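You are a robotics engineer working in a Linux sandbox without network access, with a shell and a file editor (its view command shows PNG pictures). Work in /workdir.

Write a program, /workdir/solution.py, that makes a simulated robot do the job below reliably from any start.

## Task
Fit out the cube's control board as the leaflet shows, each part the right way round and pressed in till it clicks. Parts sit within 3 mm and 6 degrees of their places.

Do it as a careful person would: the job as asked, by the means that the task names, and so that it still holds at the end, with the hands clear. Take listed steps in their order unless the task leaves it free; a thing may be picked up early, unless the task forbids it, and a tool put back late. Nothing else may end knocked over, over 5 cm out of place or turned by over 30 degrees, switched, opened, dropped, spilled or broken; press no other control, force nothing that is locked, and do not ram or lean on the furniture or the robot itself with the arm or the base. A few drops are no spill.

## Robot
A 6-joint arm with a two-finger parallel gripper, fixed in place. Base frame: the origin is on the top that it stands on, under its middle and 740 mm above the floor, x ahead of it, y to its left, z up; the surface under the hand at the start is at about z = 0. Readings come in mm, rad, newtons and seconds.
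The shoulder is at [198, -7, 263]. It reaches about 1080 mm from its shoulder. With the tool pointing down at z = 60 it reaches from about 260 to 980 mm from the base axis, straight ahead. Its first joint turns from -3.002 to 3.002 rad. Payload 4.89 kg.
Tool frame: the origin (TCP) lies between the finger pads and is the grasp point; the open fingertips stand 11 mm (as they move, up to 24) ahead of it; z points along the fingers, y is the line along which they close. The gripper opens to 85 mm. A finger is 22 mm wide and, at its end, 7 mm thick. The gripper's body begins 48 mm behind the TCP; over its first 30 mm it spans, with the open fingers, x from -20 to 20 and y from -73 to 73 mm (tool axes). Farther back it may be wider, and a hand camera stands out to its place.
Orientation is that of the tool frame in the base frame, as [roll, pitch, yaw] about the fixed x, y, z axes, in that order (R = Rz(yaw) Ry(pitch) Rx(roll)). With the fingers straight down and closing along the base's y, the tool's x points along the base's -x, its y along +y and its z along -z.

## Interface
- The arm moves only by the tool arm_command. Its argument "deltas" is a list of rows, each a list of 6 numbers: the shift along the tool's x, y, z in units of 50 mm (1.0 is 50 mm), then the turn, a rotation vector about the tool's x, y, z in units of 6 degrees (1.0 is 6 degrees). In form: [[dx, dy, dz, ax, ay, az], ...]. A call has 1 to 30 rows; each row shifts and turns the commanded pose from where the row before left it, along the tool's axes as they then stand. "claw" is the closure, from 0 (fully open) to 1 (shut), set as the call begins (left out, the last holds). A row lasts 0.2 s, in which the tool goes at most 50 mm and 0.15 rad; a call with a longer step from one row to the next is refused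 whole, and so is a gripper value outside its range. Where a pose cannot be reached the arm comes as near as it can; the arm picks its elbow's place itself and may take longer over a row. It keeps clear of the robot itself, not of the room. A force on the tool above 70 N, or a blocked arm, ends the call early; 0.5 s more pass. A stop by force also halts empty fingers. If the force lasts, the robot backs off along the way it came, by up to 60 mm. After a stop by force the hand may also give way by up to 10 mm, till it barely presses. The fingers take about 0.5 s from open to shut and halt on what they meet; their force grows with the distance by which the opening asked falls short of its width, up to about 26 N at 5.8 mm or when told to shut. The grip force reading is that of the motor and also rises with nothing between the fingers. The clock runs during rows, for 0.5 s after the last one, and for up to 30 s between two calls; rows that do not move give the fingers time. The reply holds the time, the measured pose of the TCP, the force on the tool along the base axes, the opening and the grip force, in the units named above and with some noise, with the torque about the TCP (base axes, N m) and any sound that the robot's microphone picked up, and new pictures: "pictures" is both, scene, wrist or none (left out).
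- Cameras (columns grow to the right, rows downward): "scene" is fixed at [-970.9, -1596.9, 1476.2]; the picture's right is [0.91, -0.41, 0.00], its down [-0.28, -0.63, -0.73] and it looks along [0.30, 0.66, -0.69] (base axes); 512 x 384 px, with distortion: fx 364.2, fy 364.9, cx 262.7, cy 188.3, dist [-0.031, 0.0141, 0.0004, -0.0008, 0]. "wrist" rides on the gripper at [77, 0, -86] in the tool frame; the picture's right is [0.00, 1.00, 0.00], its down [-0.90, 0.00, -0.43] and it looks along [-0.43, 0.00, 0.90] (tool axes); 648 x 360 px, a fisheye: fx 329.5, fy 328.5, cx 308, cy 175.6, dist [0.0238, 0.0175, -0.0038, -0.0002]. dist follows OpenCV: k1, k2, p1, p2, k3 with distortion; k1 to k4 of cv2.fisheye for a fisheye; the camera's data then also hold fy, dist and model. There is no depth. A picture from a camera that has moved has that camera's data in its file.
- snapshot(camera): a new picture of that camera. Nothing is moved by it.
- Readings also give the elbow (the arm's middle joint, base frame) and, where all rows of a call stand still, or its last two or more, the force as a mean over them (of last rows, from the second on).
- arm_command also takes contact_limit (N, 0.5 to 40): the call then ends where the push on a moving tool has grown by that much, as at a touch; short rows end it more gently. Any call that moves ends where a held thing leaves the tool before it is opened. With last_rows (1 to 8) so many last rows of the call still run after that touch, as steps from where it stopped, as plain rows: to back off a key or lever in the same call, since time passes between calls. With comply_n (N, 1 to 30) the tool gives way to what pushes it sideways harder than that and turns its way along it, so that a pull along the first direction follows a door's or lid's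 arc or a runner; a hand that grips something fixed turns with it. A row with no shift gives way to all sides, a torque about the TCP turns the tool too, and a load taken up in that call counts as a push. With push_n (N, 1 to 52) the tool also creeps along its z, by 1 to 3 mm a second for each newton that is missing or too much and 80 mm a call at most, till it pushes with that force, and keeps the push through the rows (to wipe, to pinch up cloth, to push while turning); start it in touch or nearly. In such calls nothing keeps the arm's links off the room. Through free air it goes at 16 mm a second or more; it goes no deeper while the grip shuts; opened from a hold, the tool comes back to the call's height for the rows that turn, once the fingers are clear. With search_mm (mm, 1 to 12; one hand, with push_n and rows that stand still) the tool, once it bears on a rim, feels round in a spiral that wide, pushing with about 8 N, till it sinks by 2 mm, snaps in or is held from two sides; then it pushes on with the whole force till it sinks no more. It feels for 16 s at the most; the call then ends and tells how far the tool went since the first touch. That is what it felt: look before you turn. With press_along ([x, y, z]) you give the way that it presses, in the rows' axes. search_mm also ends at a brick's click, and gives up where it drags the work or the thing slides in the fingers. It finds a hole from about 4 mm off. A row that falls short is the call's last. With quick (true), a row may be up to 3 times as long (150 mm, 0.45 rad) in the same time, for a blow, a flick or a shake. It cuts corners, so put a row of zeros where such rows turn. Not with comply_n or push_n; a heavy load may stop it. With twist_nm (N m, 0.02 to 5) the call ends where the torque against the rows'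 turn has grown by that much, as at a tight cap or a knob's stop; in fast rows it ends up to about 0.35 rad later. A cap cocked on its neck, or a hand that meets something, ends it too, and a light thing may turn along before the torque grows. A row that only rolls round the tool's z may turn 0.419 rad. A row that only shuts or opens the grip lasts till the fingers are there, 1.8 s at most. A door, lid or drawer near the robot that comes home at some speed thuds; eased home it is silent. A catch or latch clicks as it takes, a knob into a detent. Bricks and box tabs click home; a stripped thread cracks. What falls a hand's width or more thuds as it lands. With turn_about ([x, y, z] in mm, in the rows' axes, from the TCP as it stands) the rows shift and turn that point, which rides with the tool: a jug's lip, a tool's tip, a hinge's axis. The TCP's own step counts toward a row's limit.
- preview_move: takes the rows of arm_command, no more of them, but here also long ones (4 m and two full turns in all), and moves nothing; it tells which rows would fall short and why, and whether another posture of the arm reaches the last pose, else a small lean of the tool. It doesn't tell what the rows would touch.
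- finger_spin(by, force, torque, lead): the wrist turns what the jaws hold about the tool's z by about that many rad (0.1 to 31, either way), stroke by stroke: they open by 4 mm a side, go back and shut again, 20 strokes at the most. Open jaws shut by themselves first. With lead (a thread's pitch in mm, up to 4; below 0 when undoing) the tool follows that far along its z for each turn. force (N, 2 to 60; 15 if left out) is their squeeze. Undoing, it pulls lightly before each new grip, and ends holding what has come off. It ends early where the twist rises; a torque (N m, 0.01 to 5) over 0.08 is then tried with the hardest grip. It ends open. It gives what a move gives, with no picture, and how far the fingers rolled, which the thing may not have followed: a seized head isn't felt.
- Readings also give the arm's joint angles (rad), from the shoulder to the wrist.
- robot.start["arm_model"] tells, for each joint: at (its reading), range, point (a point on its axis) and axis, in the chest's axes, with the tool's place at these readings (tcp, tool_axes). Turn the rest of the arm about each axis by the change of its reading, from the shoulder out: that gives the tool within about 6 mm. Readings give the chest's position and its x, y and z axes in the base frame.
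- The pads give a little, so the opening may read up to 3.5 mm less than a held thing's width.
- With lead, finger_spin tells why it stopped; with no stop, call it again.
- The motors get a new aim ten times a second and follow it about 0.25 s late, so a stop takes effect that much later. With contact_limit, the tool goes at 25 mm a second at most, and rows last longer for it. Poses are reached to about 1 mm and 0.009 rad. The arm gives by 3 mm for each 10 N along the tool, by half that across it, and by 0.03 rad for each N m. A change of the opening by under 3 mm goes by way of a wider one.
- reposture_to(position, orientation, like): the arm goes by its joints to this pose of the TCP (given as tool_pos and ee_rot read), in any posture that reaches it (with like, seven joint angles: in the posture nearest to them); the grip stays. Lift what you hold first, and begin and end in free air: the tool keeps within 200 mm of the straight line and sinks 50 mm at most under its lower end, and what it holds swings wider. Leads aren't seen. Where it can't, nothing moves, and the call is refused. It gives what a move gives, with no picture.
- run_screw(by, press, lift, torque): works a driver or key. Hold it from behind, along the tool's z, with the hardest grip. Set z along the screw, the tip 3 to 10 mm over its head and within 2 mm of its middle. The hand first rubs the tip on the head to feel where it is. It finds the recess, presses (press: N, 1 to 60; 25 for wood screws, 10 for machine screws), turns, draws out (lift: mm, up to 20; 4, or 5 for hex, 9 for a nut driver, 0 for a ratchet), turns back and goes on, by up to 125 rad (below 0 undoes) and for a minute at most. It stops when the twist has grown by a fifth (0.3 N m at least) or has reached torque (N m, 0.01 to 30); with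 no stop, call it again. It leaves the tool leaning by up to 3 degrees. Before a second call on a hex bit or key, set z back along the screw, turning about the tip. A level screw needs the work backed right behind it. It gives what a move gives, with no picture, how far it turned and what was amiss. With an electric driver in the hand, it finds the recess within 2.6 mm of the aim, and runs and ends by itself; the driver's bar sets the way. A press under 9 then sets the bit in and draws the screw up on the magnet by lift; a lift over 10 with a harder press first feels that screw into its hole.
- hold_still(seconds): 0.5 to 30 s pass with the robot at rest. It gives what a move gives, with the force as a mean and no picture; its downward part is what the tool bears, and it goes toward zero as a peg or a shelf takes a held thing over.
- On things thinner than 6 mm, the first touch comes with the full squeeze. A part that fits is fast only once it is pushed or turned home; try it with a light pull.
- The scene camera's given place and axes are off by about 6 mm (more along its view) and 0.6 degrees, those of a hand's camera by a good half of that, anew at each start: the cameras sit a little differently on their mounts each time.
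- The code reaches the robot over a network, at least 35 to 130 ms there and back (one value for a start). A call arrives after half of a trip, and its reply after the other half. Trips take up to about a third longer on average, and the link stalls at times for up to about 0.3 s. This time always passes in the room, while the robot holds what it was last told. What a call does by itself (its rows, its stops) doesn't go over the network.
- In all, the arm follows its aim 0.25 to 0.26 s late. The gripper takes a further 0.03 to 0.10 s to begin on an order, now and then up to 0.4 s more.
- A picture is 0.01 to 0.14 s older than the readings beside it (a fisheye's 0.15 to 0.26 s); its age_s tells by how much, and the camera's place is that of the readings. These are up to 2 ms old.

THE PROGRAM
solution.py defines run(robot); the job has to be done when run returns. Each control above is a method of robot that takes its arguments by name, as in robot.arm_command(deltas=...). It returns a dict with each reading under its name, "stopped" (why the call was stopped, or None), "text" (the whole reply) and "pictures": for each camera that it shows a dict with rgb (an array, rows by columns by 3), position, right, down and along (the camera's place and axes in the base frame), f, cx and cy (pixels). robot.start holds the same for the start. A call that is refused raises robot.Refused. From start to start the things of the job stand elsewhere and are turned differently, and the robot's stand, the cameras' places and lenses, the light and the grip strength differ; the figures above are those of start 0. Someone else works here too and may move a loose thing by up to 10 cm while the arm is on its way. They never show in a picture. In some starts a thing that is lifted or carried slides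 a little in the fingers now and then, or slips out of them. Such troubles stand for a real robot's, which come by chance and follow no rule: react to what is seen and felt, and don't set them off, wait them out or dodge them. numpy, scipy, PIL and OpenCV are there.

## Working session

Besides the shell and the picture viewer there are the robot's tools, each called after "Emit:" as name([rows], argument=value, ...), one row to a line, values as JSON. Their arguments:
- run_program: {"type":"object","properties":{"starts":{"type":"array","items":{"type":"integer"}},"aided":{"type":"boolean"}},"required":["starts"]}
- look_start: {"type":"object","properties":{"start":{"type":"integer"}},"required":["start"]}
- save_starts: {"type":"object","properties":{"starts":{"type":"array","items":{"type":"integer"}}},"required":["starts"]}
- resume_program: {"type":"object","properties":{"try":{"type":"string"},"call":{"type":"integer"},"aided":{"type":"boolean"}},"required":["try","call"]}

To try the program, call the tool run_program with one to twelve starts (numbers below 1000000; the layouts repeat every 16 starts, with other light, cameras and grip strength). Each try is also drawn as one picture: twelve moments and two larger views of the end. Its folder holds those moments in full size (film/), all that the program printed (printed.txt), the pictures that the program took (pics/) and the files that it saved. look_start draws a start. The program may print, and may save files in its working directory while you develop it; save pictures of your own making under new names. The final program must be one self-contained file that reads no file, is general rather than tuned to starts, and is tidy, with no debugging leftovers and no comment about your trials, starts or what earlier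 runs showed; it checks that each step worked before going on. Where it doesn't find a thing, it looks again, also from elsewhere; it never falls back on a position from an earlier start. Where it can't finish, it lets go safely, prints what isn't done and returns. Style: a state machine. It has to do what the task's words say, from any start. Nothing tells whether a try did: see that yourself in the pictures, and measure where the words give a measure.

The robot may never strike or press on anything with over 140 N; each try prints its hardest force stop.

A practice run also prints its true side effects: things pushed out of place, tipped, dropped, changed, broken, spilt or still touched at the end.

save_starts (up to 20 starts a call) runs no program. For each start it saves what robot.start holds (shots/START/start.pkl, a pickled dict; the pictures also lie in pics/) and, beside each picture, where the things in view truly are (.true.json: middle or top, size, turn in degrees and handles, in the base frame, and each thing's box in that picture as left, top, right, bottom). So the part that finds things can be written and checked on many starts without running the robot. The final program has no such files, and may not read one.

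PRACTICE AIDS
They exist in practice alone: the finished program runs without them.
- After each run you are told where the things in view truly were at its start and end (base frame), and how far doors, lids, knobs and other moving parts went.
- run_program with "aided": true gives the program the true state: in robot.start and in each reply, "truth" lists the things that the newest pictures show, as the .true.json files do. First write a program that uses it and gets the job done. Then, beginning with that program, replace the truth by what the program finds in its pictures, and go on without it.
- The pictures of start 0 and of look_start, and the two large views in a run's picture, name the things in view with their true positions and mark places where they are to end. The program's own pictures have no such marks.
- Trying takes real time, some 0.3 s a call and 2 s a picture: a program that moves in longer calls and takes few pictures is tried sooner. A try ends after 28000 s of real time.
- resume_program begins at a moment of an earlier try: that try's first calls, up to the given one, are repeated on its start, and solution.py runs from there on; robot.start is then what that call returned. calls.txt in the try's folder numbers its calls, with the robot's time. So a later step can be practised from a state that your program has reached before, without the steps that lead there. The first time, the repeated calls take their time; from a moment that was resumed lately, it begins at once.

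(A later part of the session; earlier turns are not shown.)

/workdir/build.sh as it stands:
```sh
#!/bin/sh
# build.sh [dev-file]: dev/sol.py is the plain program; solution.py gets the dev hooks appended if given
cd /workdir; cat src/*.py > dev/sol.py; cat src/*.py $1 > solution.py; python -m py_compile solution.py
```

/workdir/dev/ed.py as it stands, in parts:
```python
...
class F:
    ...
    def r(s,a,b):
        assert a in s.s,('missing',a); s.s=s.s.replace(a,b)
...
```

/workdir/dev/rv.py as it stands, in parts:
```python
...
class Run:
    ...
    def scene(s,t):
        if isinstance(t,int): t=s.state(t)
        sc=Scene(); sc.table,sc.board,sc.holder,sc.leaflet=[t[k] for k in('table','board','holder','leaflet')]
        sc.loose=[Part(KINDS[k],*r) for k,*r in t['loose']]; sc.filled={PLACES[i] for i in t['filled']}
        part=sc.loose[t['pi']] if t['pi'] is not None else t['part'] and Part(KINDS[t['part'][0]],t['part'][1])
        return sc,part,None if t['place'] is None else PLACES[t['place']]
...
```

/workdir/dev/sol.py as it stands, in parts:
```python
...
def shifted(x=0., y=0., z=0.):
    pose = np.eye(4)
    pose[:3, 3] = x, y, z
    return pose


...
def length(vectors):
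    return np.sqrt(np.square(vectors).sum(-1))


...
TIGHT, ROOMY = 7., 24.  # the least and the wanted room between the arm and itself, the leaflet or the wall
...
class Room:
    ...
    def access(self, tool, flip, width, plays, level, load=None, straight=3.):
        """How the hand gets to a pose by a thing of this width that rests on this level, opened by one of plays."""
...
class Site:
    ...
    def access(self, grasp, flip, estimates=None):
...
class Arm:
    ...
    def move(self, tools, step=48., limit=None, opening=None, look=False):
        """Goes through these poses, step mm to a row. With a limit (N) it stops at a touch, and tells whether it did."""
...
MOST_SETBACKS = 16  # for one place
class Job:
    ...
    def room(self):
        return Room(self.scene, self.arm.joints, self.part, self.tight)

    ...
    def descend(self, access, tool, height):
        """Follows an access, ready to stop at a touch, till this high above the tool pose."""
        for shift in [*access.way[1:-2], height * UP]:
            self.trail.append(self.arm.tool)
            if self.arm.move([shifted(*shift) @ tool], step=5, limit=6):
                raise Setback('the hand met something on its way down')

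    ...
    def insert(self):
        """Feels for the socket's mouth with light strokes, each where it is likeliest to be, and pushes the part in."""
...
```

```bash
cd /workdir/dev; cat ed.py | head -30; cat > /tmp/e.py <<'EOF'
import sys; sys.path.insert(0,'/workdir/dev')
from ed import F
with F('50') as f:
    f.r("self.loose, self.false_leads, self.filled = [], [], set()", "self.loose, self.false_leads, self.taken_spots, self.filled = [], [], [], set()")
with F('70') as f:
    f.r("""    spots = []
    for _ in range(count):""", """    costs += sum(5 * (length((points - spot)[:, :2]) < 80) for spot in room.scene.taken_spots)
    spots = []
    for _ in range(count):""")
with F('90') as f:
    f.r("""        self.descend(access, access.tool, 8)
        arm.move([shifted(z=-5)""", """        self.scene.taken_spots.append(access.tool[:3, 3])
        self.descend(access, access.tool, 8)
        self.scene.taken_spots.pop()
        arm.move([shifted(z=-5)""")
    f.r("MOST_SETBACKS = 16  # for one place", "PATIENCE, LAST_PATIENCE = 16, 22  # the setbacks after which a place is put off, and given up")
    f.r("self.setbacks, self.tight = Counter(), TIGHT", "self.setbacks, self.patience, self.tight = Counter(), PATIENCE, TIGHT")
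    f.r("self.setbacks[self.place] < MOST_SETBACKS + 5", "self.setbacks[self.place] < self.patience + 5")
    f.r("return state if self.setbacks[self.place] < MOST_SETBACKS else self.choose", "return state if self.setbacks[self.place] < self.patience else self.choose")
    f.r("""self.setbacks[place] < MOST_SETBACKS), None)
        if self.place is None:
            return self.inspect
""", """self.setbacks[place] < self.patience), None)
        if self.place is None:
            last_round, self.patience = self.patience == LAST_PATIENCE, LAST_PATIENCE
            return self.inspect if last_round else self.choose
""")
with F('./hook.py') as f:
    f.r("MOST_SETBACKS = 8;", "PATIENCE, LAST_PATIENCE = 12, 16;")
    f.r("TMAX = 2200", "TMAX = 2600")
EOF
python /tmp/e.py; cd /workdir; grep -n MOST_SETBACKS -r src dev/*.py | grep -v sol.py; ./build.sh dev/hook.py; cat dev/t_lost.py; cat dev/ev.sh dev/st.sh
```

```text
import re
class F:
    def __init__(s,n):
        import glob; s.p=n if '/' in n else glob.glob(f'/workdir/src/{n}*')[0]; s.s=open(s.p).read()
    def __enter__(s): return s
    def __exit__(s,*a):
        if a[0] is None: open(s.p,'w').write(s.s)
    def r(s,a,b):
        assert a in s.s,('missing',a); s.s=s.s.replace(a,b)
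    def fn(s,name,new):
        """replace a def/class (any indent) by new text"""
        m=re.search(r'^( *)(def|class) '+name+r'\b.*\n(?:(?:\1 +.*)?\n)*',s.s,re.M); assert m,name
        old=m.group(0); tail=old[len(old.rstrip('\n')):]
        s.s=s.s[:m.start()]+(new.strip('\n')+tail if new.strip() else '')+s.s[m.end():]
dev/hook1.py:55:ONLY = {15}; RESUME = b'\x80\x04\x95\xaf\x14\x00\x00\x00\x00\x00\x00}\x94(\x8c\x04name\x94\x8c\x04look\x94\x8c\x04call\x94K\x0e\x8c\x04lens\x94\x8c\x16numpy._core.multiarray\x94\x8c\x0c_reconstruct\x94\x93\x94\x8c\x05numpy\x94\x8c\x07ndarray\x94\x93\x94K\x00\x85\x94C\x01b\x94\x87\x94R\x94(K\x01K\n\x85\x94h\x08\x8c\x05dtype\x94\x93\x94\x8c\x02f8\x94\x89\x88\x87\x94R\x94(K\x03\x8c\x01<\x94NNNJ\xff\xff\xff\xffJ\xff\xff\xff\xffK\x00t\x94b\x89CP\xcf\xc1X\xd8\xd7\xb9\xf2\xbf<\x9b\xc8\x8e.\x93\xf5?\x8ds0\xc8\xc3\xf9\x1c@\xfc>\xd3Y\xa5\xf8\xab?5\x1d\xd9\x8c\xef\xb2d?\x0b\xbc?\x14\xc4\xca\xbb\xbf\xeb\xc5\x0f=\xee\x85\xa9?]:\xf0G\x0b\xe3\xa0\xbf\xdf\xd7\x9d\x18&\x91\xb0\xbf\xe7AS.\xb0\xaci?\x94t\x94b\x8c\x05table\x94h\x07h\nK\x00\x85\x94h\x0c\x87\x94R\x94(K\x01K\x04K\x04\x86\x94h\x14\x89C\x80\n\x8a\x9eL9y\xaa\xbc\x00\x00\x00\x00\x00\x00\xf0?\x00\x00\x00\x00\x00\x00\x00\x00\x00\x00\x00\x00\x00@j@\x00\x00\x00\x00\x00\x00\xf0\xbf\n\x8a\x9eL9y\xaa\xbc\x00\x00\x00\x00\x00\x00\x00\x00\x00\x00\x00\x00\x00\x80{\xc0\x00\x00\x00\x00\x00\x00\x00\x00\x00\x00\x00\x00\x00\x00\x00\x00\x00\x00\x00\x00\x00\x00\xf0?\x00\x00\x00\x00\x00\x00\x00\x00\x00\x00\x00\x00\x00\x00\x00\x00\x00\x00\x00\x00\x00\x00\x00\x00\x00\x00\x00\x00\x00\x00\x00\x00\x00\x00\x00\x00\x00\x00\xf0?\x94t\x94b\x8c\x05board\x94h\x07h\nK\x00\x85\x94h\x0c\x87\x94R\x94(K\x01K\x04K\x04\x86\x94h\x14\x89C\x80)?\xfe\xd7N\x02Y?\x9c|\x8c\x8e\xfd\xff\xef?\x00\x00\x00\x00\x00\x00\x00\x00\x87"\xbd\xd6\x11?o@\x9c|\x8c\x8e\xfd\xff\xef\xbf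)?\xfe\xd7N\x02Y?\x00\x00\x00\x00\x00\x00\x00\x00\x9fQ\n\x90g\xe0z\xc0\x00\x00\x00\x00\x00\x00\x00\x00\x00\x00\x00\x00\x00\x00\x00\x00\x00\x00\x00\x00\x00\x00\xf0?\x00\x00\x00\x00\x00\x00\x00\x00\x00\x00\x00\x00\x00\x00\x00\x00\x00\x00\x00\x00\x00\x00\x00\x00\x00\x00\x00\x00\x00\x00\x00\x00\x00\x00\x00\x00\x00\x00\xf0?\x94t\x94b\x8c\x06holder\x94h\x07h\nK\x00\x85\x94h\x0c\x87\x94R\x94(K\x01K\x04K\x04\x86\x94h\x14\x89C\x80\xeb\x1cQK\xaf\xcb\xc7?\xca2\xa7y2q\xef?\xc8\xf6\x84V\x0f\xe1\xb5\xbe\xad\xbd\x8byH\x7fm@sO\xa7y2q\xef\xbf\x9d@QK\xaf\xcb\xc7?N\x16\xf9\xe2\xf6 t>N6\xb0\xff\xb6\xf9\x86\xc0\x07\xf0\xb5n\xcf6\x95>O\xcd{\xd9\x8cC\xb5>\xfc\xe1\xff\xff\xff\xff\xef?\x00\x00\x00\x00\x00\x94\x9f=\x00\x00\x00\x00\x00\x00\x00\x00\x00\x00\x00\x00\x00\x00\x00\x00\x00\x00\x00\x00\x00\x00\x00\x00\x00\x00\x00\x00\x00\x00\xf0?\x94t\x94b\x8c\x07leaflet\x94h\x07h\nK\x00\x85\x94h\x0c\x87\x94R\x94(K\x01K\x04K\x04\x86\x94h\x14\x89C\x80T\xdd\x89+\x0b\xdf\x91\xbf\xa6q\xa0\xb4x5\xea?\xb8\xabC\xc4\x05Z\xe2?\x00\x00\x00\x00\x00\x00z@\x8a\xaf\xf5\x97\xc0\xfe\xef\xbf\xcb\xa9k\x0cPG\x8d\xbf\xd8?\x1fBF\x80\x84\xbf\x00\x00\x00\x00\x00\x10z\xc0\x00\x00\x00\x00\x00\x00\x00\x00xI|\xf8\xbcZ\xe2\xbfG\x87\x15Y~6\xea?\x00\x00\x00\x00\x00\x00\x00\x00\x00\x00\x00\x00\x00\x00\x00\x00\x00\x00\x00\x00\x00\x00\x00\x00\x00\x00\x00\x00\x00\x00\x00\x00\x00\x00\x00\x00\x00\x00\xf0?\x94t\x94b\x8c\x04held\x94N\x8c\x06joints\x94h\x07h\nK\x00\x85\x94h\x0c\x87\x94R\x94(K\x01K\x06\x85\x94h\x14\x89C0\xf9\x8e\x8b\x86r9\xf9\xbfDi\x9a\x9d\xd5\xb8\xe9?\xa8\xb0{x\x08$\xf4?\xf2\x1f*\xad\xaf}\x00@\x06\xc3\xc1:\x1c\x1b\xf9?\xd2\x10\xf6\xab\xb6\xb4\xfe\xbf\x94t\x94b\x8c\x05loose\x94]\x94((K\x03h\x07h\nK\x00\x85\x94h\x0c\x87\x94R\x94(K\x01K\x04K\x04\x86\x94h\x14\x89C\x80\xe1\xa69\x81$a\xb2\xbf\x98"v$\xdc\xea\xef?q\x99Q\x1d\x11-[\xbeM\xbak\x10<\xcds@\x98"v$\xdc\xea\xef\xbf\r\xa79\x81$a\xb2\xbf6\x8c\xc0\x11.(Z\xbe\x19\xcc\xf2\xed\xea\x7f[\xc0a\xeb\xb8\x8ba\n\\\xbe2@\xcb\xe4\\:Y>\xfa\xff\xff\xff\xff\xff\xef?\x00\x00\x00\x00\x00\x18|=\x00\x00\x00\x00\x00\x00\x00\x00\x00\x00\x00\x00\x00\x00\x00\x00\x00\x00\x00\x00\x00\x00\x00\x00\x00\x00\x00\x00\x00\x00\xf0?\x94t\x94bh\x05\x8c\x06scalar\x94\x93\x94h\x11\x8c\x02f8\x94\x89\x88\x87\x94R\x94(K\x03h\x15NNNJ\xff\xff\xff\xffJ\xff\xff\xff\xffK\x00t\x94bC\x08\xbd\xd5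)h\x0bo\n@\x94\x86\x94R\x94hFh\x11\x8c\x02f4\x94\x89\x88\x87\x94R\x94(K\x03h\x15NNNJ\xff\xff\xff\xffJ\xff\xff\xff\xffK\x00t\x94bC\x04_\xf9:?\x94\x86\x94R\x94hFhIC\x08\xe8\x93\xf2\xbbE\xba\x8e@\x94\x86\x94R\x94t\x94(K\x04h\x07h\nK\x00\x85\x94h\x0c\x87\x94R\x94(K\x01K\x04K\x04\x86\x94h\x14\x89C\x801\xc0\xc2\xe1\xf5\xcf\xee?RH\xd3\xeb0F\xd1\xbfRL\x80P\x99QV\xbe\xd5\x859\x05b2w@9H\xd3\xeb0F\xd1?)\xc0\xc2\xe1\xf5\xcf\xee?\x07\x17\xef\xc0\xc7gk\xbe\xd4ZWx\xfd k\xc0.\x17B\re$b>\x90\xd6\xb0\xa8Q`g>\xf2\xff\xff\xff\xff\xff\xef?\x00\x00\x00\x00\x00\x8cs\xbd\x00\x00\x00\x00\x00\x00\x00\x00\x00\x00\x00\x00\x00\x00\x00\x00\x00\x00\x00\x00\x00\x00\x00\x00\x00\x00\x00\x00\x00\x00\xf0?\x94t\x94bhFhIC\x08\xe2\xc5\xb7\xd3<\x81\x07@\x94\x86\x94R\x94hFhPC\x04\xe8DF?\x94\x86\x94R\x94hFhIC\x08\x91Ha\x16\xea\xb0\x88@\x94\x86\x94R\x94t\x94(K\x05h\x07h\nK\x00\x85\x94h\x0c\x87\x94R\x94(K\x01K\x04K\x04\x86\x94h\x14\x89C\x80\x05Xw\x1dk\xb2\xee?\x13\xeb\xdd\xc6\xcb\x13\xd2\xbf\x8c\x16\xf9\x11\xab\xffo>\xb2\xa6q\x84v]w@/\xeb\xdd\xc6\xcb\x13\xd2?\x0fXw\x1dk\xb2\xee?\xd4\xab\x8e\xeeuhT\xbeX\xbf\x19\x97\x1b6u\xc0\xb4\x12[\x10A\xd0k\xbe\xe8\xda\x14\xde\xa9\xd3b>\xee\xff\xff\xff\xff\xff\xef?\x00\x00\x00\x00\x00`\x7f\xbd\x00\x00\x00\x00\x00\x00\x00\x00\x00\x00\x00\x00\x00\x00\x00\x00\x00\x00\x00\x00\x00\x00\x00\x00\x00\x00\x00\x00\x00\x00\xf0?\x94t\x94bhFhIC\x08#@\xf21\xeb7\x06@\x94\x86\x94R\x94hFhPC\x04x5*?\x94\x86\x94R\x94hFhIC\x08M!\x9aX\x17F\x84@\x94\x86\x94R\x94t\x94(K\x05h\x07h\nK\x00\x85\x94h\x0c\x87\x94R\x94(K\x01K\x04K\x04\x86\x94h\x14\x89C\x80$_=\xffN\xe4\xee?\x9b\xbd\xda\xe2Y\xb2\xd0?\xe6\x8c\xb6\xfb$$<\xbe\xde\xc2V\x03\x9c\xe9{@\x94\xbd\xda\xe2Y\xb2\xd0\xbf\x04_=\xffN\xe4\xee?\xaf:u\x83\x03\xc1v\xbe\xc6\x9f\x19\x0f\nCR\xc0\xdcs\xc93\xfc\xf3P\xbe\xa9\xa1\xf9\x04\xc2lv>\xdf\xff\xff\xff\xff\xff\xef?\x00\x00\x00\x00\x00\xa8\x96\xbd\x00\x00\x00\x00\x00\x00\x00\x00\x00\x00\x00\x00\x00\x00\x00\x00\x00\x00\x00\x00\x00\x00\x00\x00\x00\x00\x00\x00\x00\x00\xf0?\x94t\x94bhFhIC\x08\xb2&z0\x85L\x0f@\x94\x86\x94R\x94hFhPC\x04\xee\xc3%?\x94\x86\x94R\x94hFhIC\x08\xbdo\x94\x87\xf2\x87\x81@\x94\x86\x94R\x94t\x94(K\x05h\x07h\nK\x00\x85\x94h\x0c\x87\x94R\x94(K\x01K\x04K\x04\x86\x94h\x14\x89C\x80\xc6qP\x17s.\xe5?$\xa2\x18m\x83\xfc\xe7\xbf\x13g\x02\x1b\xc2\xff`\xbe\x02\xcdu(\xd3\xc0|@$\xa2\x18m\x83\xfc\xe7?\xcbqP\x17s.\xe5?\xe4\x82\xc8s:8J\xbe>Q\xb4\xf7\'\xd4a\xc0\xd1A\x0bLX*`>lhS\x1bt\xceP\xbe\xfb\xff\x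ff\xff\xff\xff\xef?\x00\x00\x00\x00\x00X\x93\xbd\x00\x00\x00\x00\x00\x00\x00\x00\x00\x00\x00\x00\x00\x00\x00\x00\x00\x00\x00\x00\x00\x00\x00\x00\x00\x00\x00\x00\x00\x00\xf0?\x94t\x94bhFhIC\x08\xb0\xc4\xf88\xa9`\x0c@\x94\x86\x94R\x94hFhPC\x04\xe7\xca\x11?\x94\x86\x94R\x94hFhIC\x08\xd4LIT\x9d-\x81@\x94\x86\x94R\x94t\x94(K\x08h\x07h\nK\x00\x85\x94h\x0c\x87\x94R\x94(K\x01K\x04K\x04\x86\x94h\x14\x89C\x80\x10\x1fV.\xbeH\x92?\xfe_\xc3\xa9\xb1\xfe\xef\xbf\xc9\xdf\x7f\n\x1237\xbe%4\x8d\x02\x07\xf0w@\xfe_\xc3\xa9\xb1\xfe\xef?\x12\x1fV.\xbeH\x92?\xab\xdfX]\xed\x03\x1c\xbe\x8b\xc0:\xcab\x85\x82\xc0\xb9\x10\xc6\x86\xf7\xaa\x1d>\x1dq9\xdd\x1b\x127\xbe\x00\x00\x00\x00\x00\x00\xf0?\x00\x00\x00\x00\x00\xb4\x95\xbd\x00\x00\x00\x00\x00\x00\x00\x00\x00\x00\x00\x00\x00\x00\x00\x00\x00\x00\x00\x00\x00\x00\x00\x00\x00\x00\x00\x00\x00\x00\xf0?\x94t\x94bhFhIC\x08\x98\xd3\xc6\xc9\xa7y\x10@\x94\x86\x94R\x94hFhPC\x04!k6?\x94\x86\x94R\x94hFhIC\x08T>\xfb\x1b=Gv@\x94\x86\x94R\x94t\x94(K\x07h\x07h\nK\x00\x85\x94h\x0c\x87\x94R\x94(K\x01K\x04K\x04\x86\x94h\x14\x89C\x80C\xac"\xb8\xcf\x0f\xe9?P=\xf89\xc4\xd4G\xbe\xd3%jw\xbe\xe5\xe3\xbf\xfe\xc6\x02\xddJ\xc0C@\xd3%jw\xbe\xe5\xe3\xbf-\xd6PnD\xe1\x05\xbeD\xac"\xb8\xcf\x0f\xe9\xbf+\xa0\x88\x16\x83\xf3|\xc06\x8d\xd5KR\xd0A>\xff\xff\xff\xff\xff\xff\xef?(\xc8v\x903\xc7?\xbe\x0c\x05\xdbW\xb8\x9e\x1f@\x00\x00\x00\x00\x00\x00\x00\x00\x00\x00\x00\x00\x00\x00\x00\x00\x00\x00\x00\x00\x00\x00\x00\x00\x00\x00\x00\x00\x00\x00\xf0?\x94t\x94bhFhIC\x08@\xafRP\r\xb6\x10@\x94\x86\x94R\x94hFhPC\x04@\xb7\x1e?\x94\x86\x94R\x94hFhIC\x08b\x92N\xc4\xf4Vq@\x94\x86\x94R\x94t\x94(K\x07h\x07h\nK\x00\x85\x94h\x0c\x87\x94R\x94(K\x01K\x04K\x04\x86\x94h\x14\x89C\x80\xf0"\x1b\x00\xe4\xe2\xea\xbf\xa8\xeb\xa4\xea\x13M\'>\xe7\x1f8\x91_Z\xe1? p\xef\x84\xb7F}@\xe7\x1f8\x91_Z\xe1?\xe8\xf2\x14\x82\x1e\x11\'>\xf0"\x1b\x00\xe4\xe2\xea?S\xbe\xec*\xdc\x91\x87\xc0\xdc\x04\x9dHeF\x0c>\x00\x00\x00\x00\x00\x00\xf0?\xe3\xba8\x7f\x1b\x020\xbe@\x08\xe9T\xb8\x9e\x1f@\x00\x00\x00\x00\x00\x00\x00\x00\x00\x00\x00\x00\x00\x00\x00\x00\x00\x00\x00\x00\x00\x00\x00\x00\x00\x00\x00\x00\x00\x00\xf0?\x94t\x94bhFhIC\x08\x8b0\x7f/\x83\xff\x06@\x94\x86\x94R\x94hFhPC\x04@\nH?\x94\x86\x94R\x94hFhIC\x08=\xc2\x10\xcf\xc2\xc0s@\x94\x86\x94R\x94t\x94(K\th\x07h\nK\x00\x85\x94h\x0c\x87\x94R\x94(K\x01K\x04K\x04\x86\x94h\x14\x89C\x80>\x97\x8b\xba\xe6\x7f\xb6?1\xdbJ\x93L\xe0\xef\xbf\x9b\xdci\x0e\xfc\x06T>\xdc\nq\xb3\xbdNm@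2\xdbJ\x93L\xe0\xef\xbf,\x97\x8b\xba\xe6\x7f\xb6\xbf\x8e\xc7\xe3H\x18\x0fO>\xe7\x82\xb7\xa4\xfd\xa7\x85\xc0\xb5)\x1d)\x1dkK\xbe\x9f\xbe\xe1G\x8dPU\xbe\xfe\xff\xff\xff\xff\xff\xef\xbf6\xf3\x1c\xe1z\xf4@@\x00\x00\x00\x00\x00\x00\x00\x00\x00\x00\x00\x00\x00\x00\x00\x00\x00\x00\x00\x00\x00\x00\x00\x00\x00\x00\x00\x00\x00\x00\xf0?\x94t\x94bhFhIC\x08\x93\x8e"}N\x7f\xeb?\x94\x86\x94R\x94hFhPC\x04\xa6\x08D?\x94\x86\x94R\x94hFhIC\x08\xc1\xfa5^n\xf0m@\x94\x86\x94R\x94t\x94(K\x06h\x07h\nK\x00\x85\x94h\x0c\x87\x94R\x94(K\x01K\x04K\x04\x86\x94h\x14\x89C\x80\xc2\xb5\xb6\xdf\xad\rw?D\xb9;\xfa\xf1\x86\xb1\xbf&y0\xba\xa5\xec\xef?\x06M@\x0e2eR@\x89-\x8f\xc8\xde\xff\xef?\x06\xeb3\xd4\xf1@9?\xbb\xb4\xe4\xba\xd4\xffv\xbf(\xf2*ZE`|\xc0\xe6\x1c[\xdc<5@>\x92x\xad\xdd\xc6\xec\xef?\x92H\xa7+\x04\x87\xb1?\x8a\x85~G\xd1\x08\xf6?\x00\x00\x00\x00\x00\x00\x00\x00\x00\x00\x00\x00\x00\x00\x00\x00\x00\x00\x00\x00\x00\x00\x00\x00\x00\x00\x00\x00\x00\x00\xf0?\x94t\x94bhFhIC\x08 ?\xd8\x80\xff#\xeb?\x94\x86\x94R\x94hFhPC\x04\x1e\x9e\x1c?\x94\x86\x94R\x94hFhIC\x08n{\xe8\x90wMh@\x94\x86\x94R\x94t\x94(K\nh\x07h\nK\x00\x85\x94h\x0c\x87\x94R\x94(K\x01K\x04K\x04\x86\x94h\x14\x89C\x80\x04=\xe2\xb0\x13\xb4\xef?\xf0\'{\x91\xe7b\xc1?\x0b\xa9\x05\xb0o[*>a\x0c\x1aT`dw@\xec\'{\x91\xe7b\xc1\xbf\x01=\xe2\xb0\x13\xb4\xef?\xfel\x86Ct\xdc[\xbe\t6\xfa\x9bbq\x7f\xc0*;_\xe5\xad1<\xbe\xba\x0e\x91\x83\xc9\'[>\xfd\xff\xff\xff\xff\xff\xef?\x00\x00\x00\x00\x00\xd9\x96\xbd\x00\x00\x00\x00\x00\x00\x00\x00\x00\x00\x00\x00\x00\x00\x00\x00\x00\x00\x00\x00\x00\x00\x00\x00\x00\x00\x00\x00\x00\x00\xf0?\x94t\x94bhFhIC\x08\x07=\x99\x994\xa0\xea?\x94\x86\x94R\x94hFhPC\x04\xa1\x94\x04?\x94\x86\x94R\x94hFhIC\x08\xcb\x8f\x92\xea_1i@\x94\x86\x94R\x94t\x94(K\x06h\x07h\nK\x00\x85\x94h\x0c\x87\x94R\x94(K\x01K\x04K\x04\x86\x94h\x14\x89C\x80\x17C\x9c\xa1\xa6\x9f\xef?\xa1m\x93v9q\x85?"a\xfeH\x1c\x87\xc3\xbfs\x99\xb0\xb1Z\xb0|@\x16a\x90p\xde\x92\xc3\xbf\xc2\xf2[\xac=R\xb1?\xfatxa\xa7\x8c\xef\xbf\xa0\x8c\x1d@\xeb\x19\x85\xc0\xb6\xedL\x93\xc8\xa7F\xbe\x1e\x98\xb9\xde\xc6\xec\xef?p\xc7\x8f\xb1\x03\x87\xb1?\x1e\xb6\x9e\x97\xd1\x08\xf6?\x00\x00\x00\x00\x00\x00\x00\x00\x00\x00\x00\x00\x00\x00\x00\x00\x00\x00\x00\x00\x00\x00\x00\x00\x00\x00\x00\x00\x00\x00\xf0?\x94t\x94bhFhIC\x08C!\xc2\x80\xedC\x16@\x94\x86\x94R\x94hFhPC\x04\x83\xb5\x01?\x94\x86\x94R\x94hFhIC\x08\xdcjg\x01\xab\xa4d@\x94\x86\x94R\x94t\x94(K\x06h\x07h\nK\x00\x85\x94h\x0c\x87\x94R\x94(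K\x01K\x04K\x04\x86\x94h\x14\x89C\x80\xb9\xef\xe3\xc9\x17\xc6\xed\xbfu\xaco3]\xb1\x99\xbf\x9b\x9a\x92\xd8\x18f\xd7?P,\xc8\xe4@9X@\xfbg\x18\xb5/t\xd7?\x1407L\xdcN\xb0\xbf\xb95\xd0\x025\xb4\xed?\xceo$\xfc=\xd0\x82\xc0\x87\x14\x0e\xfa\x155\x04>LF\x82\xdd\xc6\xec\xef?\xa8\xbeR?\x04\x87\xb1?\x83B\x96:\xd1\x08\xf6?\x00\x00\x00\x00\x00\x00\x00\x00\x00\x00\x00\x00\x00\x00\x00\x00\x00\x00\x00\x00\x00\x00\x00\x00\x00\x00\x00\x00\x00\x00\xf0?\x94t\x94bhFhIC\x08\x9b\x18\xa4\xb5\x8c-\xf0?\x94\x86\x94R\x94hFhPC\x04Q\x9d\xf3>\x94\x86\x94R\x94hFhIC\x08\x9e\x90\xa0X\t\xc8a@\x94\x86\x94R\x94t\x94(K\nh\x07h\nK\x00\x85\x94h\x0c\x87\x94R\x94(K\x01K\x04K\x04\x86\x94h\x14\x89C\x80Msl\xff_\r\xee?\x8e\t\x8b\x9b\xcc\xfc\xd5\xbf\xc0\xf9\xe3\x1f\xbc\x08[\xbek \xe4\x16\xfcTI@\x98\t\x8b\x9b\xcc\xfc\xd5?Lsl\xff_\r\xee?\x08\xf3\xc62\x8e\xfbX>\xabb\x00K\xc5\x1e\x82\xc0\x02l\xec\xfcC\xceP>\xbb9+\x80\xf6_`\xbe\xfb\xff\xff\xff\xff\xff\xef?\x00\x00\x00\x00\x00\xdd\x9d\xbd\x00\x00\x00\x00\x00\x00\x00\x00\x00\x00\x00\x00\x00\x00\x00\x00\x00\x00\x00\x00\x00\x00\x00\x00\x00\x00\x00\x00\x00\x00\xf0?\x94t\x94bhFhIC\x08\xd6aAB\xf6\xcf\xf5?\x94\x86\x94R\x94hFhPC\x04 3\xf2>\x94\x86\x94R\x94hFhIC\x08s\x93\x88\xd3)\x03g@\x94\x86\x94R\x94t\x94(K\nh\x07h\nK\x00\x85\x94h\x0c\x87\x94R\x94(K\x01K\x04K\x04\x86\x94h\x14\x89C\x80\xbf\x1d\x93p|\x8f\xe5\xbf\xf1\x0f8\xa0\xdfR6\xbe\xc7.\xa0\xabp\xa5\xe7\xbf\xe7(\\\xae\xed\xc2B@\xc7.\xa0\xabp\xa5\xe7\xbf\xd6\xae\x9c8\x0b\xd1+\xbe\xbf\x1d\x93p|\x8f\xe5?Rc\xe3\xc0-\xa8\x83\xc0\xc1\x10\xd6\xd9\x83Q9\xbe\x00\x00\x00\x00\x00\x00\xf0?\xbb5\xa91\x17\x80\x1c\xbe\x8b\xab\xa3333"@\x00\x00\x00\x00\x00\x00\x00\x00\x00\x00\x00\x00\x00\x00\x00\x00\x00\x00\x00\x00\x00\x00\x00\x00\x00\x00\x00\x00\x00\x00\xf0?\x94t\x94bhFhIC\x08\xae\xe8\xe2\xdc2_\x15@\x94\x86\x94R\x94hFhPC\x04\xc2\x04\xb2>\x94\x86\x94R\x94hFhIC\x08\x94\xd7\x0b<}UZ@\x94\x86\x94R\x94t\x94(K\x07h\x07h\nK\x00\x85\x94h\x0c\x87\x94R\x94(K\x01K\x04K\x04\x86\x94h\x14\x89C\x80\x87\xae\xf8L\x95bf>\xa5G\xf7\x90\xf5\x8b\xe3\xbf\x04\xaa\xa8\xea\x14V\xe9?\x8d\xbf\x00\x15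,Xv@\xf36\xe2\xcc\x14`k>\x0c\xaa\xa8\xea\x14V\xe9?\x94G\xf7\x90\xf5\x8b\xe3?\xf5e#\x99\xee\xbf\x84\xc0\xed\xff\xff\xff\xff\xff\xef\xbf\xda\x19\xb3l\x87\x00P>\xbbbd\xff\x019q>\xca\x18eMf\xe6 @\x00\x00\x00\x00\x00\x00\x00\x00\x00\x00\x00\x00\x00\x00\x00\x00\x00\x00\x00\x00\x00\x00\x00\x00\x00\x00\x00\x00\x00\x00\xf0?\x94t\x94bhFhIC\x08\xb8\x16\xc0\xbd\xda;\xfd?\x94\x86\x94R\x94hFhPC\x04\x18r6?\x94\x86\x94R\x94hFhIC\x08B\xe1\xaf\x06\xab\xd4p@\x94\x86\x94R\x94t\x94(K\x00h\x07h\nK\x00\x85\x94h\x0c\x87\x94R\x94(K\x01K\x04K\x04\x86\x94h\x14\x89C\x80\x89\x9a\x7f?\xce\xb9\xed\xbf\nN\xa2j5\xb2\xd7\xbf\xc8\xcf\x8a\x87\xecUz\xbeN\x80\x17\x90\x03\x05U@gN\xa2j5\xb2\xd7?\x9d\x9a\x7f?\xce\xb9\xed\xbf\x862\x8cX\xc2\xcce\xbe\xef\x90\xd9Y6\x0bn\xc00;\x8c\x14\xa4mt\xbe\xf1\xe51(H\xe0s\xbe\xcd\xff\xff\xff\xff\xff\xef?\x00\x00\x00\x00\x00n\x8f\xbd\x00\x00\x00\x00\x00\x00\x00\x00\x00\x00\x00\x00\x00\x00\x00\x00\x00\x00\x00\x00\x00\x00\x00\x00\x00\x00\x00\x00\x00\x00\xf0?\x94t\x94bhFhIC\x08\xf9\x97\xa3\x988\xcc\x0b@\x94\x86\x94R\x94hFhPC\x04\xeev\x1d?\x94\x86\x94R\x94hFhIC\x08\xf4vGZ\xf6\xf6\x90@\x94\x86\x94R\x94t\x94(K\x02h\x07h\nK\x00\x85\x94h\x0c\x87\x94R\x94(K\x01K\x04K\x04\x86\x94h\x14\x89C\x80P/\xb9\x9a$\'\xca\xbf\xda\xca\t\xff.S\xef?\x03\xa7\x0by\xad\xa8c>*\x8eI\x17\x06\xe6e@\xd9\xca\t\xff.S\xef\xbf\x0e/\xb9\x9a$\'\xca\xbf\xc2\xcb\x98\x91|\xdci\xbe\xd6\xa4\xac\xbe1\x93e\xc0[:\x90J\x8cLe\xbep\xe7)O4\x87h\xbe\xf0\xff\xff\xff\xff\xff\xef?\x00\x00\x00\x00\x000t=\x00\x00\x00\x00\x00\x00\x00\x00\x00\x00\x00\x00\x00\x00\x00\x00\x00\x00\x00\x00\x00\x00\x00\x00\x00\x00\x00\x00\x00\x00\xf0?\x94t\x94bhFhIC\x086\xd3\x01G]\x02\t@\x94\x86\x94R\x94hFhPC\x04\x04\x1a\x1d?\x94\x86\x94R\x94hFhIC\x08Q/\x11\xec\x0bY\x87@\x94\x86\x94R\x94t\x94(K\x01h\x07h\nK\x00\x85\x94h\x0c\x87\x94R\x94(K\x01K\x04K\x04\x86\x94h\x14\x89C\x80\xa7R\xd6\x03gP\xdf\xbfP\x06\x06\x95s\xe8\xeb?\x8dS3\x16!Sf>\xc9\xad\xaf\xf1\x7fzs@X\x06\x06\x95s\xe8\xeb\xbf\xa5R\xd6\x03gP\xdf\xbf\xaaXfu\x93jM\xbe\xbb\x0c\xee\xf9\xffO+@\xc4\xdb\xd0$\xa4\tB>\xbb\xb9\xf0<t\x11g\xbe\xf7\xff\xff\xff\xff\xff\xef?\x00\x00\x00\x00\x00\xa8\x89=\x00\x00\x00\x00\x00\x00\x00\x00\x00\x00\x00\x00\x00\x00\x00\x00\x00\x00\x00\x00\x00\x00\x00\x00\x00\x00\x00\x00\x00\x00\xf0?\x94t\x94bhFhIC\x08b\x97\x05\x85\xeb\xca\x10@\x94\x86\x94R\x94hFhPC\x04\xc7\x0c\x19?\x94\x86\x94R\x94hFhIC\x08\x82\xbde\x1et\xbav@\x94\x86\x94R\x94t\x94e\x8c\x06filled\x94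]\x94\x8c\x05place\x94K\x0f\x8c\x04part\x94K\th\xcb\x86\x94\x8c\x02pi\x94K\x08u.'; TMAX = 2200; MOST_SETBACKS = 8; T0 = time.time(); real_print = print
from rv import *
# t_lost.py run:from-to ... : what spot_parts makes of the search pictures
for a in sys.argv[1:]:
    rn,c=a.split(':'); c0,c1=map(int,c.split('-')); R=Run(rn); out=[]
    for s,b,i in R.pics('search'):
        if not c0<=i<=c1: continue
        sc,part,place=R.scene(s); known=list(sc.loose); p=R.pic(i); recheck_parts(sc,p); spot_parts(sc,p,place.kind)
        out.append(f'{i}(h{p.eye[2]:.0f})'+''.join(f' {x.kind.name[:3]}{x.middle.round().astype(int).tolist()}q{x.quality:.2f}' for x in sc.loose if x not in known and x.kind is place.kind))
    print(rn,*out,sep=' | ')
#!/bin/sh
# ev.sh RUN : setbacks with the state line and last locate before them
awk '/^== /{s=$0} /locate_part/{l=$0} /^plan/{p=$0} /^    [0-9]/{c=$1} /^SETBACK/{sub(/^== [a-z_]* /,"",s); sub(/ call.*/,"",s); sub(/^SETBACK /,""); sub(/ *locate_part/,"",l); print c, s, substr($0,1,70), (($1=="pick"||$1=="look"||$1=="make_plan")?l:"")}' /workdir/runs/$1/dev.txt
#!/bin/sh
# st.sh RUN from to : condensed state log
awk -v a=$2 -v b=$3 '/^    [0-9]/{c=$1} c>=a&&c<=b{ if(/^== /){ if($2!="choose"&&$2!="make_plan"){ printf "%s%s@%s", ($3!=k?"\n" $3 $4 " ":" "), substr($2,1,4), c; k=$3} } else if(/locate_part/){gsub(/[\047(),]|locate_part|tilt/,""); gsub(/ +/," "); printf " {%s}", $0} else if(/^plan/){printf " <%s %s %s/%s>", $2,$3,$7,$8} else if(/^SETBACK/){printf " !%s!", substr($0,9,38)} else if(/slide_in/&&$2>0){printf " slide%s",$2} else if(/plan_nudge/){printf " push%d,%d",substr($2,2)$3,$4} }' /workdir/runs/$1/dev.txt; echo
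```

```bash
cd /workdir; rm dev/hook1.py; ./build.sh dev/hook.py
```

```text
(no output)
```

Emit:
run_program(starts=[4,10,15,3], aided=true)

```text
start 4: the program ran to its end; ended at 3016 s after 732 calls; force stops 0; side effects: none; picture: runs/027_start4/film.png
truly, at the start (base frame, mm): control board middle [480.0, 300.0, 19.0], turned 0.0 degrees; black processor module middle [271.0, 322.0, 7.0], turned -13.0 degrees; green regulator module middle [215.0, 230.0, 11.0], turned 168.0 degrees; purple gyro module middle [197.0, 419.0, 7.0], turned -36.0 degrees; blue radio module middle [73.0, 360.0, 7.0], turned 89.0 degrees; white display module middle [53.0, 423.0, 8.0], turned 38.0 degrees; red driver module middle [69.0, 244.0, 13.0], turned 115.0 degrees; red driver module middle [274.0, 206.0, 13.0], turned -147.0 degrees; red driver module middle [465.0, 120.0, 13.0], turned 163.0 degrees; yellow fuse middle [515.0, 427.0, 2.0], turned -123.0 degrees; yellow fuse middle [543.0, 123.0, 2.0], turned 21.0 degrees; yellow fuse middle [747.0, 319.0, 12.0], turned 10.0 degrees; green terminal block middle [704.0, 73.0, 12.0], turned 51.0 degrees; green terminal block middle [760.0, 92.0, 12.0], turned -138.0 degrees; green terminal block middle [789.0, 206.0, 7.0], turned -67.0 degrees; orange terminal block middle [486.0, 62.0, 7.0], turned -60.0 degrees
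truly, at the end (base frame, mm): control board middle [480.0, 300.0, 19.0], turned 0.0 degrees; black processor module middle [552.0, 286.0, 24.0], turned 1.0 degrees; green regulator module middle [501.0, 312.0, 28.0], turned 0.0 degrees; purple gyro module middle [502.0, 246.0, 25.0], turned 1.0 degrees; blue radio module middle [600.0, 347.0, 24.0], turned 1.0 degrees; white display module middle [599.0, 252.0, 24.0], turned 0.0 degrees; red driver module middle [404.0, 292.0, 29.0], turned 0.0 degrees; red driver module middle [450.0, 292.0, 29.0], turned 2.0 degrees; red driver module middle [358.0, 291.0, 29.0], turned 0.0 degrees; yellow fuse middle [450.0, 336.0, 27.0], turned 179.0 degrees; yellow fuse middle [403.0, 335.0, 27.0], turned 0.0 degrees; green terminal block middle [403.0, 367.0, 29.0], turned 0.0 degrees; green terminal block middle [449.0, 367.0, 29.0], turned 0.0 degrees; orange terminal block middle [525.0, 322.0, 24.0], turned 14.0 degrees; teal relay middle [551.0, 362.0, 29.0], turned 0.0 degrees; grey knob middle [848.0, 490.0, 8.0], turned 117.0 degrees
back (most recent call last):
  File "solution.py", line 2218, in run
    try: job.run()
         ~~~~~~~^^
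  File "solution.py", line 1693, in run
    state = state()
  File "solution.py", line 2180, in g
    if LOG[-1]['t'] > TMAX or time.process_time() > TMAX / 2: raise SystemError('time')
                                                              ^^^^^^^^^^^^^^^^^^^^^^^^^
SystemError: time

open [15, 16, 17, 18] real 3794 calls 733 t 3015.5 cpu 1080

start 10: the program ran to its end; ended at 3001 s after 771 calls; force stops 0; side effects: none; picture: runs/027_start10/film.png
truly, at the start (base frame, mm): control board middle [330.0, -394.0, 19.0], turned -88.0 degrees; black processor module middle [231.0, -152.0, 7.0], turned -86.0 degrees; green regulator module middle [384.0, -164.0, 11.0], turned -124.0 degrees; blue radio module middle [430.0, 69.0, 7.0], turned -60.0 degrees; white display module middle [399.0, -94.0, 8.0], turned 118.0 degrees; red driver module middle [368.0, 3.0, 13.0], turned -165.0 degrees; red driver module middle [339.0, 63.0, 13.0], turned 8.0 degrees; red driver module middle [94.0, -407.0, 13.0], turned 42.0 degrees; yellow fuse middle [409.0, -777.0, 2.0], turned -106.0 degrees; yellow fuse middle [395.0, -584.0, 2.0], turned -55.0 degrees; green terminal block middle [73.0, -684.0, 12.0], turned -52.0 degrees; green terminal block middle [94.0, -741.0, 7.0], turned 52.0 degrees; green terminal block middle [182.0, -611.0, 7.0], turned 74.0 degrees; teal relay middle [294.0, -803.0, 13.0], turned 59.0 degrees; grey knob middle [373.0, -641.0, 8.0], turned 22.0 degrees
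truly, at the end (base frame, mm): control board middle [330.0, -394.0, 19.0], turned -88.0 degrees; black processor module middle [319.0, -467.0, 24.0], turned -88.0 degrees; green regulator module middle [343.0, -416.0, 29.0], turned -88.0 degrees; purple gyro module middle [277.0, -418.0, 23.0], turned -88.0 degrees; blue radio module middle [380.0, -513.0, 25.0], turned -89.0 degrees; white display module middle [286.0, -515.0, 24.0], turned -88.0 degrees; red driver module middle [321.0, -364.0, 29.0], turned -88.0 degrees; red driver module middle [318.0, -272.0, 29.0], turned -88.0 degrees; red driver module middle [320.0, -318.0, 29.0], turned -88.0 degrees; yellow fuse middle [320.0, -338.0, 30.0], turned 29.0 degrees; yellow fuse middle [362.0, -271.0, 27.0], turned -88.0 degrees; yellow fuse middle [364.0, -317.0, 27.0], turned -88.0 degrees; green terminal block middle [396.0, -362.0, 29.0], turned -88.0 degrees; green terminal block middle [394.0, -316.0, 29.0], turned -88.0 degrees; green terminal block middle [393.0, -270.0, 29.0], turned -88.0 degrees; orange terminal block middle [398.0, -414.0, 29.0], turned -87.0 degrees
back (most recent call last):
  File "solution.py", line 2218, in run
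    try: job.run()
         ~~~~~~~^^
  File "solution.py", line 1693, in run
    state = state()
  File "solution.py", line 2180, in g
    if LOG[-1]['t'] > TMAX or time.process_time() > TMAX / 2: raise SystemError('time')
                                                              ^^^^^^^^^^^^^^^^^^^^^^^^^
SystemError: time

open [10, 16, 17, 18] real 3540 calls 772 t 3000.6 cpu 903

start 15: the program ran to its end; ended at 1499 s after 425 calls; force stops 0; side effects: none; picture: runs/027_start15/film.png
truly, at the start (base frame, mm): control board middle [250.0, -430.0, 19.0], turned -90.0 degrees; black processor module middle [84.0, -240.0, 7.0], turned 158.0 degrees; green regulator module middle [175.0, -173.0, 11.0], turned -102.0 degrees; purple gyro module middle [312.0, 13.0, 7.0], turned 61.0 degrees; blue radio module middle [372.0, -218.0, 7.0], turned 15.0 degrees; white display module middle [318.0, -111.0, 8.0], turned -94.0 degrees; red driver module middle [460.0, -144.0, 13.0], turned 48.0 degrees; red driver module middle [374.0, -340.0, 13.0], turned 16.0 degrees; red driver module middle [447.0, -74.0, 13.0], turned -16.0 degrees; green terminal block middle [363.0, -659.0, 12.0], turned -147.0 degrees; green terminal block middle [475.0, -744.0, 7.0], turned 146.0 degrees; teal relay middle [383.0, -594.0, 13.0], turned 88.0 degrees; grey knob middle [374.0, -503.0, 8.0], turned 13.0 degrees; leaflet middle [509.0, -424.0, 133.0], turned -91.0 degrees
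truly, at the end (base frame, mm): control board middle [250.0, -429.0, 19.0], turned -90.0 degrees; black processor module middle [236.0, -501.0, 24.0], turned -90.0 degrees; green regulator module middle [262.0, -451.0, 28.0], turned -90.0 degrees; purple gyro module middle [196.0, -452.0, 23.0], turned -90.0 degrees; blue radio module middle [296.0, -550.0, 25.0], turned -90.0 degrees; white display module middle [202.0, -548.0, 24.0], turned -90.0 degrees; red driver module middle [242.0, -399.0, 29.0], turned -90.0 degrees; red driver module middle [242.0, -307.0, 29.0], turned -90.0 degrees; red driver module middle [242.0, -353.0, 29.0], turned -89.0 degrees; yellow fuse middle [286.0, -307.0, 27.0], turned -91.0 degrees; yellow fuse middle [286.0, -399.0, 27.0], turned 89.0 degrees; yellow fuse middle [286.0, -353.0, 27.0], turned 89.0 degrees; green terminal block middle [317.0, -399.0, 29.0], turned -90.0 degrees; green terminal block middle [317.0, -307.0, 29.0], turned -90.0 degrees; green terminal block middle [317.0, -353.0, 29.0], turned -90.0 degrees; orange terminal block middle [317.0, -451.0, 29.0], turned -90.0 degrees
open [] real 1801 calls 426 t 1499.2 cpu 310

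start 3: the program ran to its end; ended at 2273 s after 640 calls; force stops 0; side effects: none; picture: runs/027_start3/film.png
truly, at the start (base frame, mm): control board middle [270.0, -250.0, 19.0], turned 180.0 degrees; black processor module middle [563.0, -466.0, 7.0], turned 168.0 degrees; green regulator module middle [553.0, -273.0, 11.0], turned 45.0 degrees; purple gyro module middle [216.0, -94.0, 7.0], turned 91.0 degrees; blue radio module middle [667.0, -137.0, 7.0], turned 61.0 degrees; white display module middle [685.0, -348.0, 8.0], turned 139.0 degrees; red driver module middle [518.0, -390.0, 13.0], turned -122.0 degrees; red driver module middle [364.0, -72.0, 13.0], turned -111.0 degrees; red driver module middle [508.0, -143.0, 13.0], turned -172.0 degrees; yellow fuse middle [248.0, -45.0, 2.0], turned -24.0 degrees; yellow fuse middle [307.0, -88.0, 2.0], turned -154.0 degrees; green terminal block middle [328.0, -373.0, 12.0], turned -104.0 degrees; green terminal block middle [176.0, -29.0, 7.0], turned -141.0 degrees; green terminal block middle [21.0, -259.0, 22.0], turned 114.0 degrees; orange terminal block middle [58.0, -388.0, 7.0], turned 19.0 degrees; teal relay middle [201.0, -376.0, 13.0], turned 107.0 degrees
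truly, at the end (base frame, mm): control board middle [270.0, -249.0, 19.0], turned -180.0 degrees; black processor module middle [198.0, -236.0, 24.0], turned -180.0 degrees; green regulator module middle [248.0, -261.0, 28.0], turned -180.0 degrees; blue radio module middle [149.0, -296.0, 24.0], turned -180.0 degrees; white display module middle [550.0, -237.0, 8.0], turned 0.0 degrees; red driver module middle [300.0, -241.0, 29.0], turned -180.0 degrees; red driver module middle [392.0, -241.0, 29.0], turned -180.0 degrees; red driver module middle [346.0, -241.0, 29.0], turned -179.0 degrees; grey knob middle [-152.0, -334.0, 8.0], turned 160.0 degrees; connector holder middle [3.0, -215.0, 9.0], turned 180.0 degrees; leaflet middle [253.0, -509.0, 133.0], turned -179.0 degrees
open [3, 10, 17, 18] real 2625 calls 641 t 2273.0 cpu 535
```

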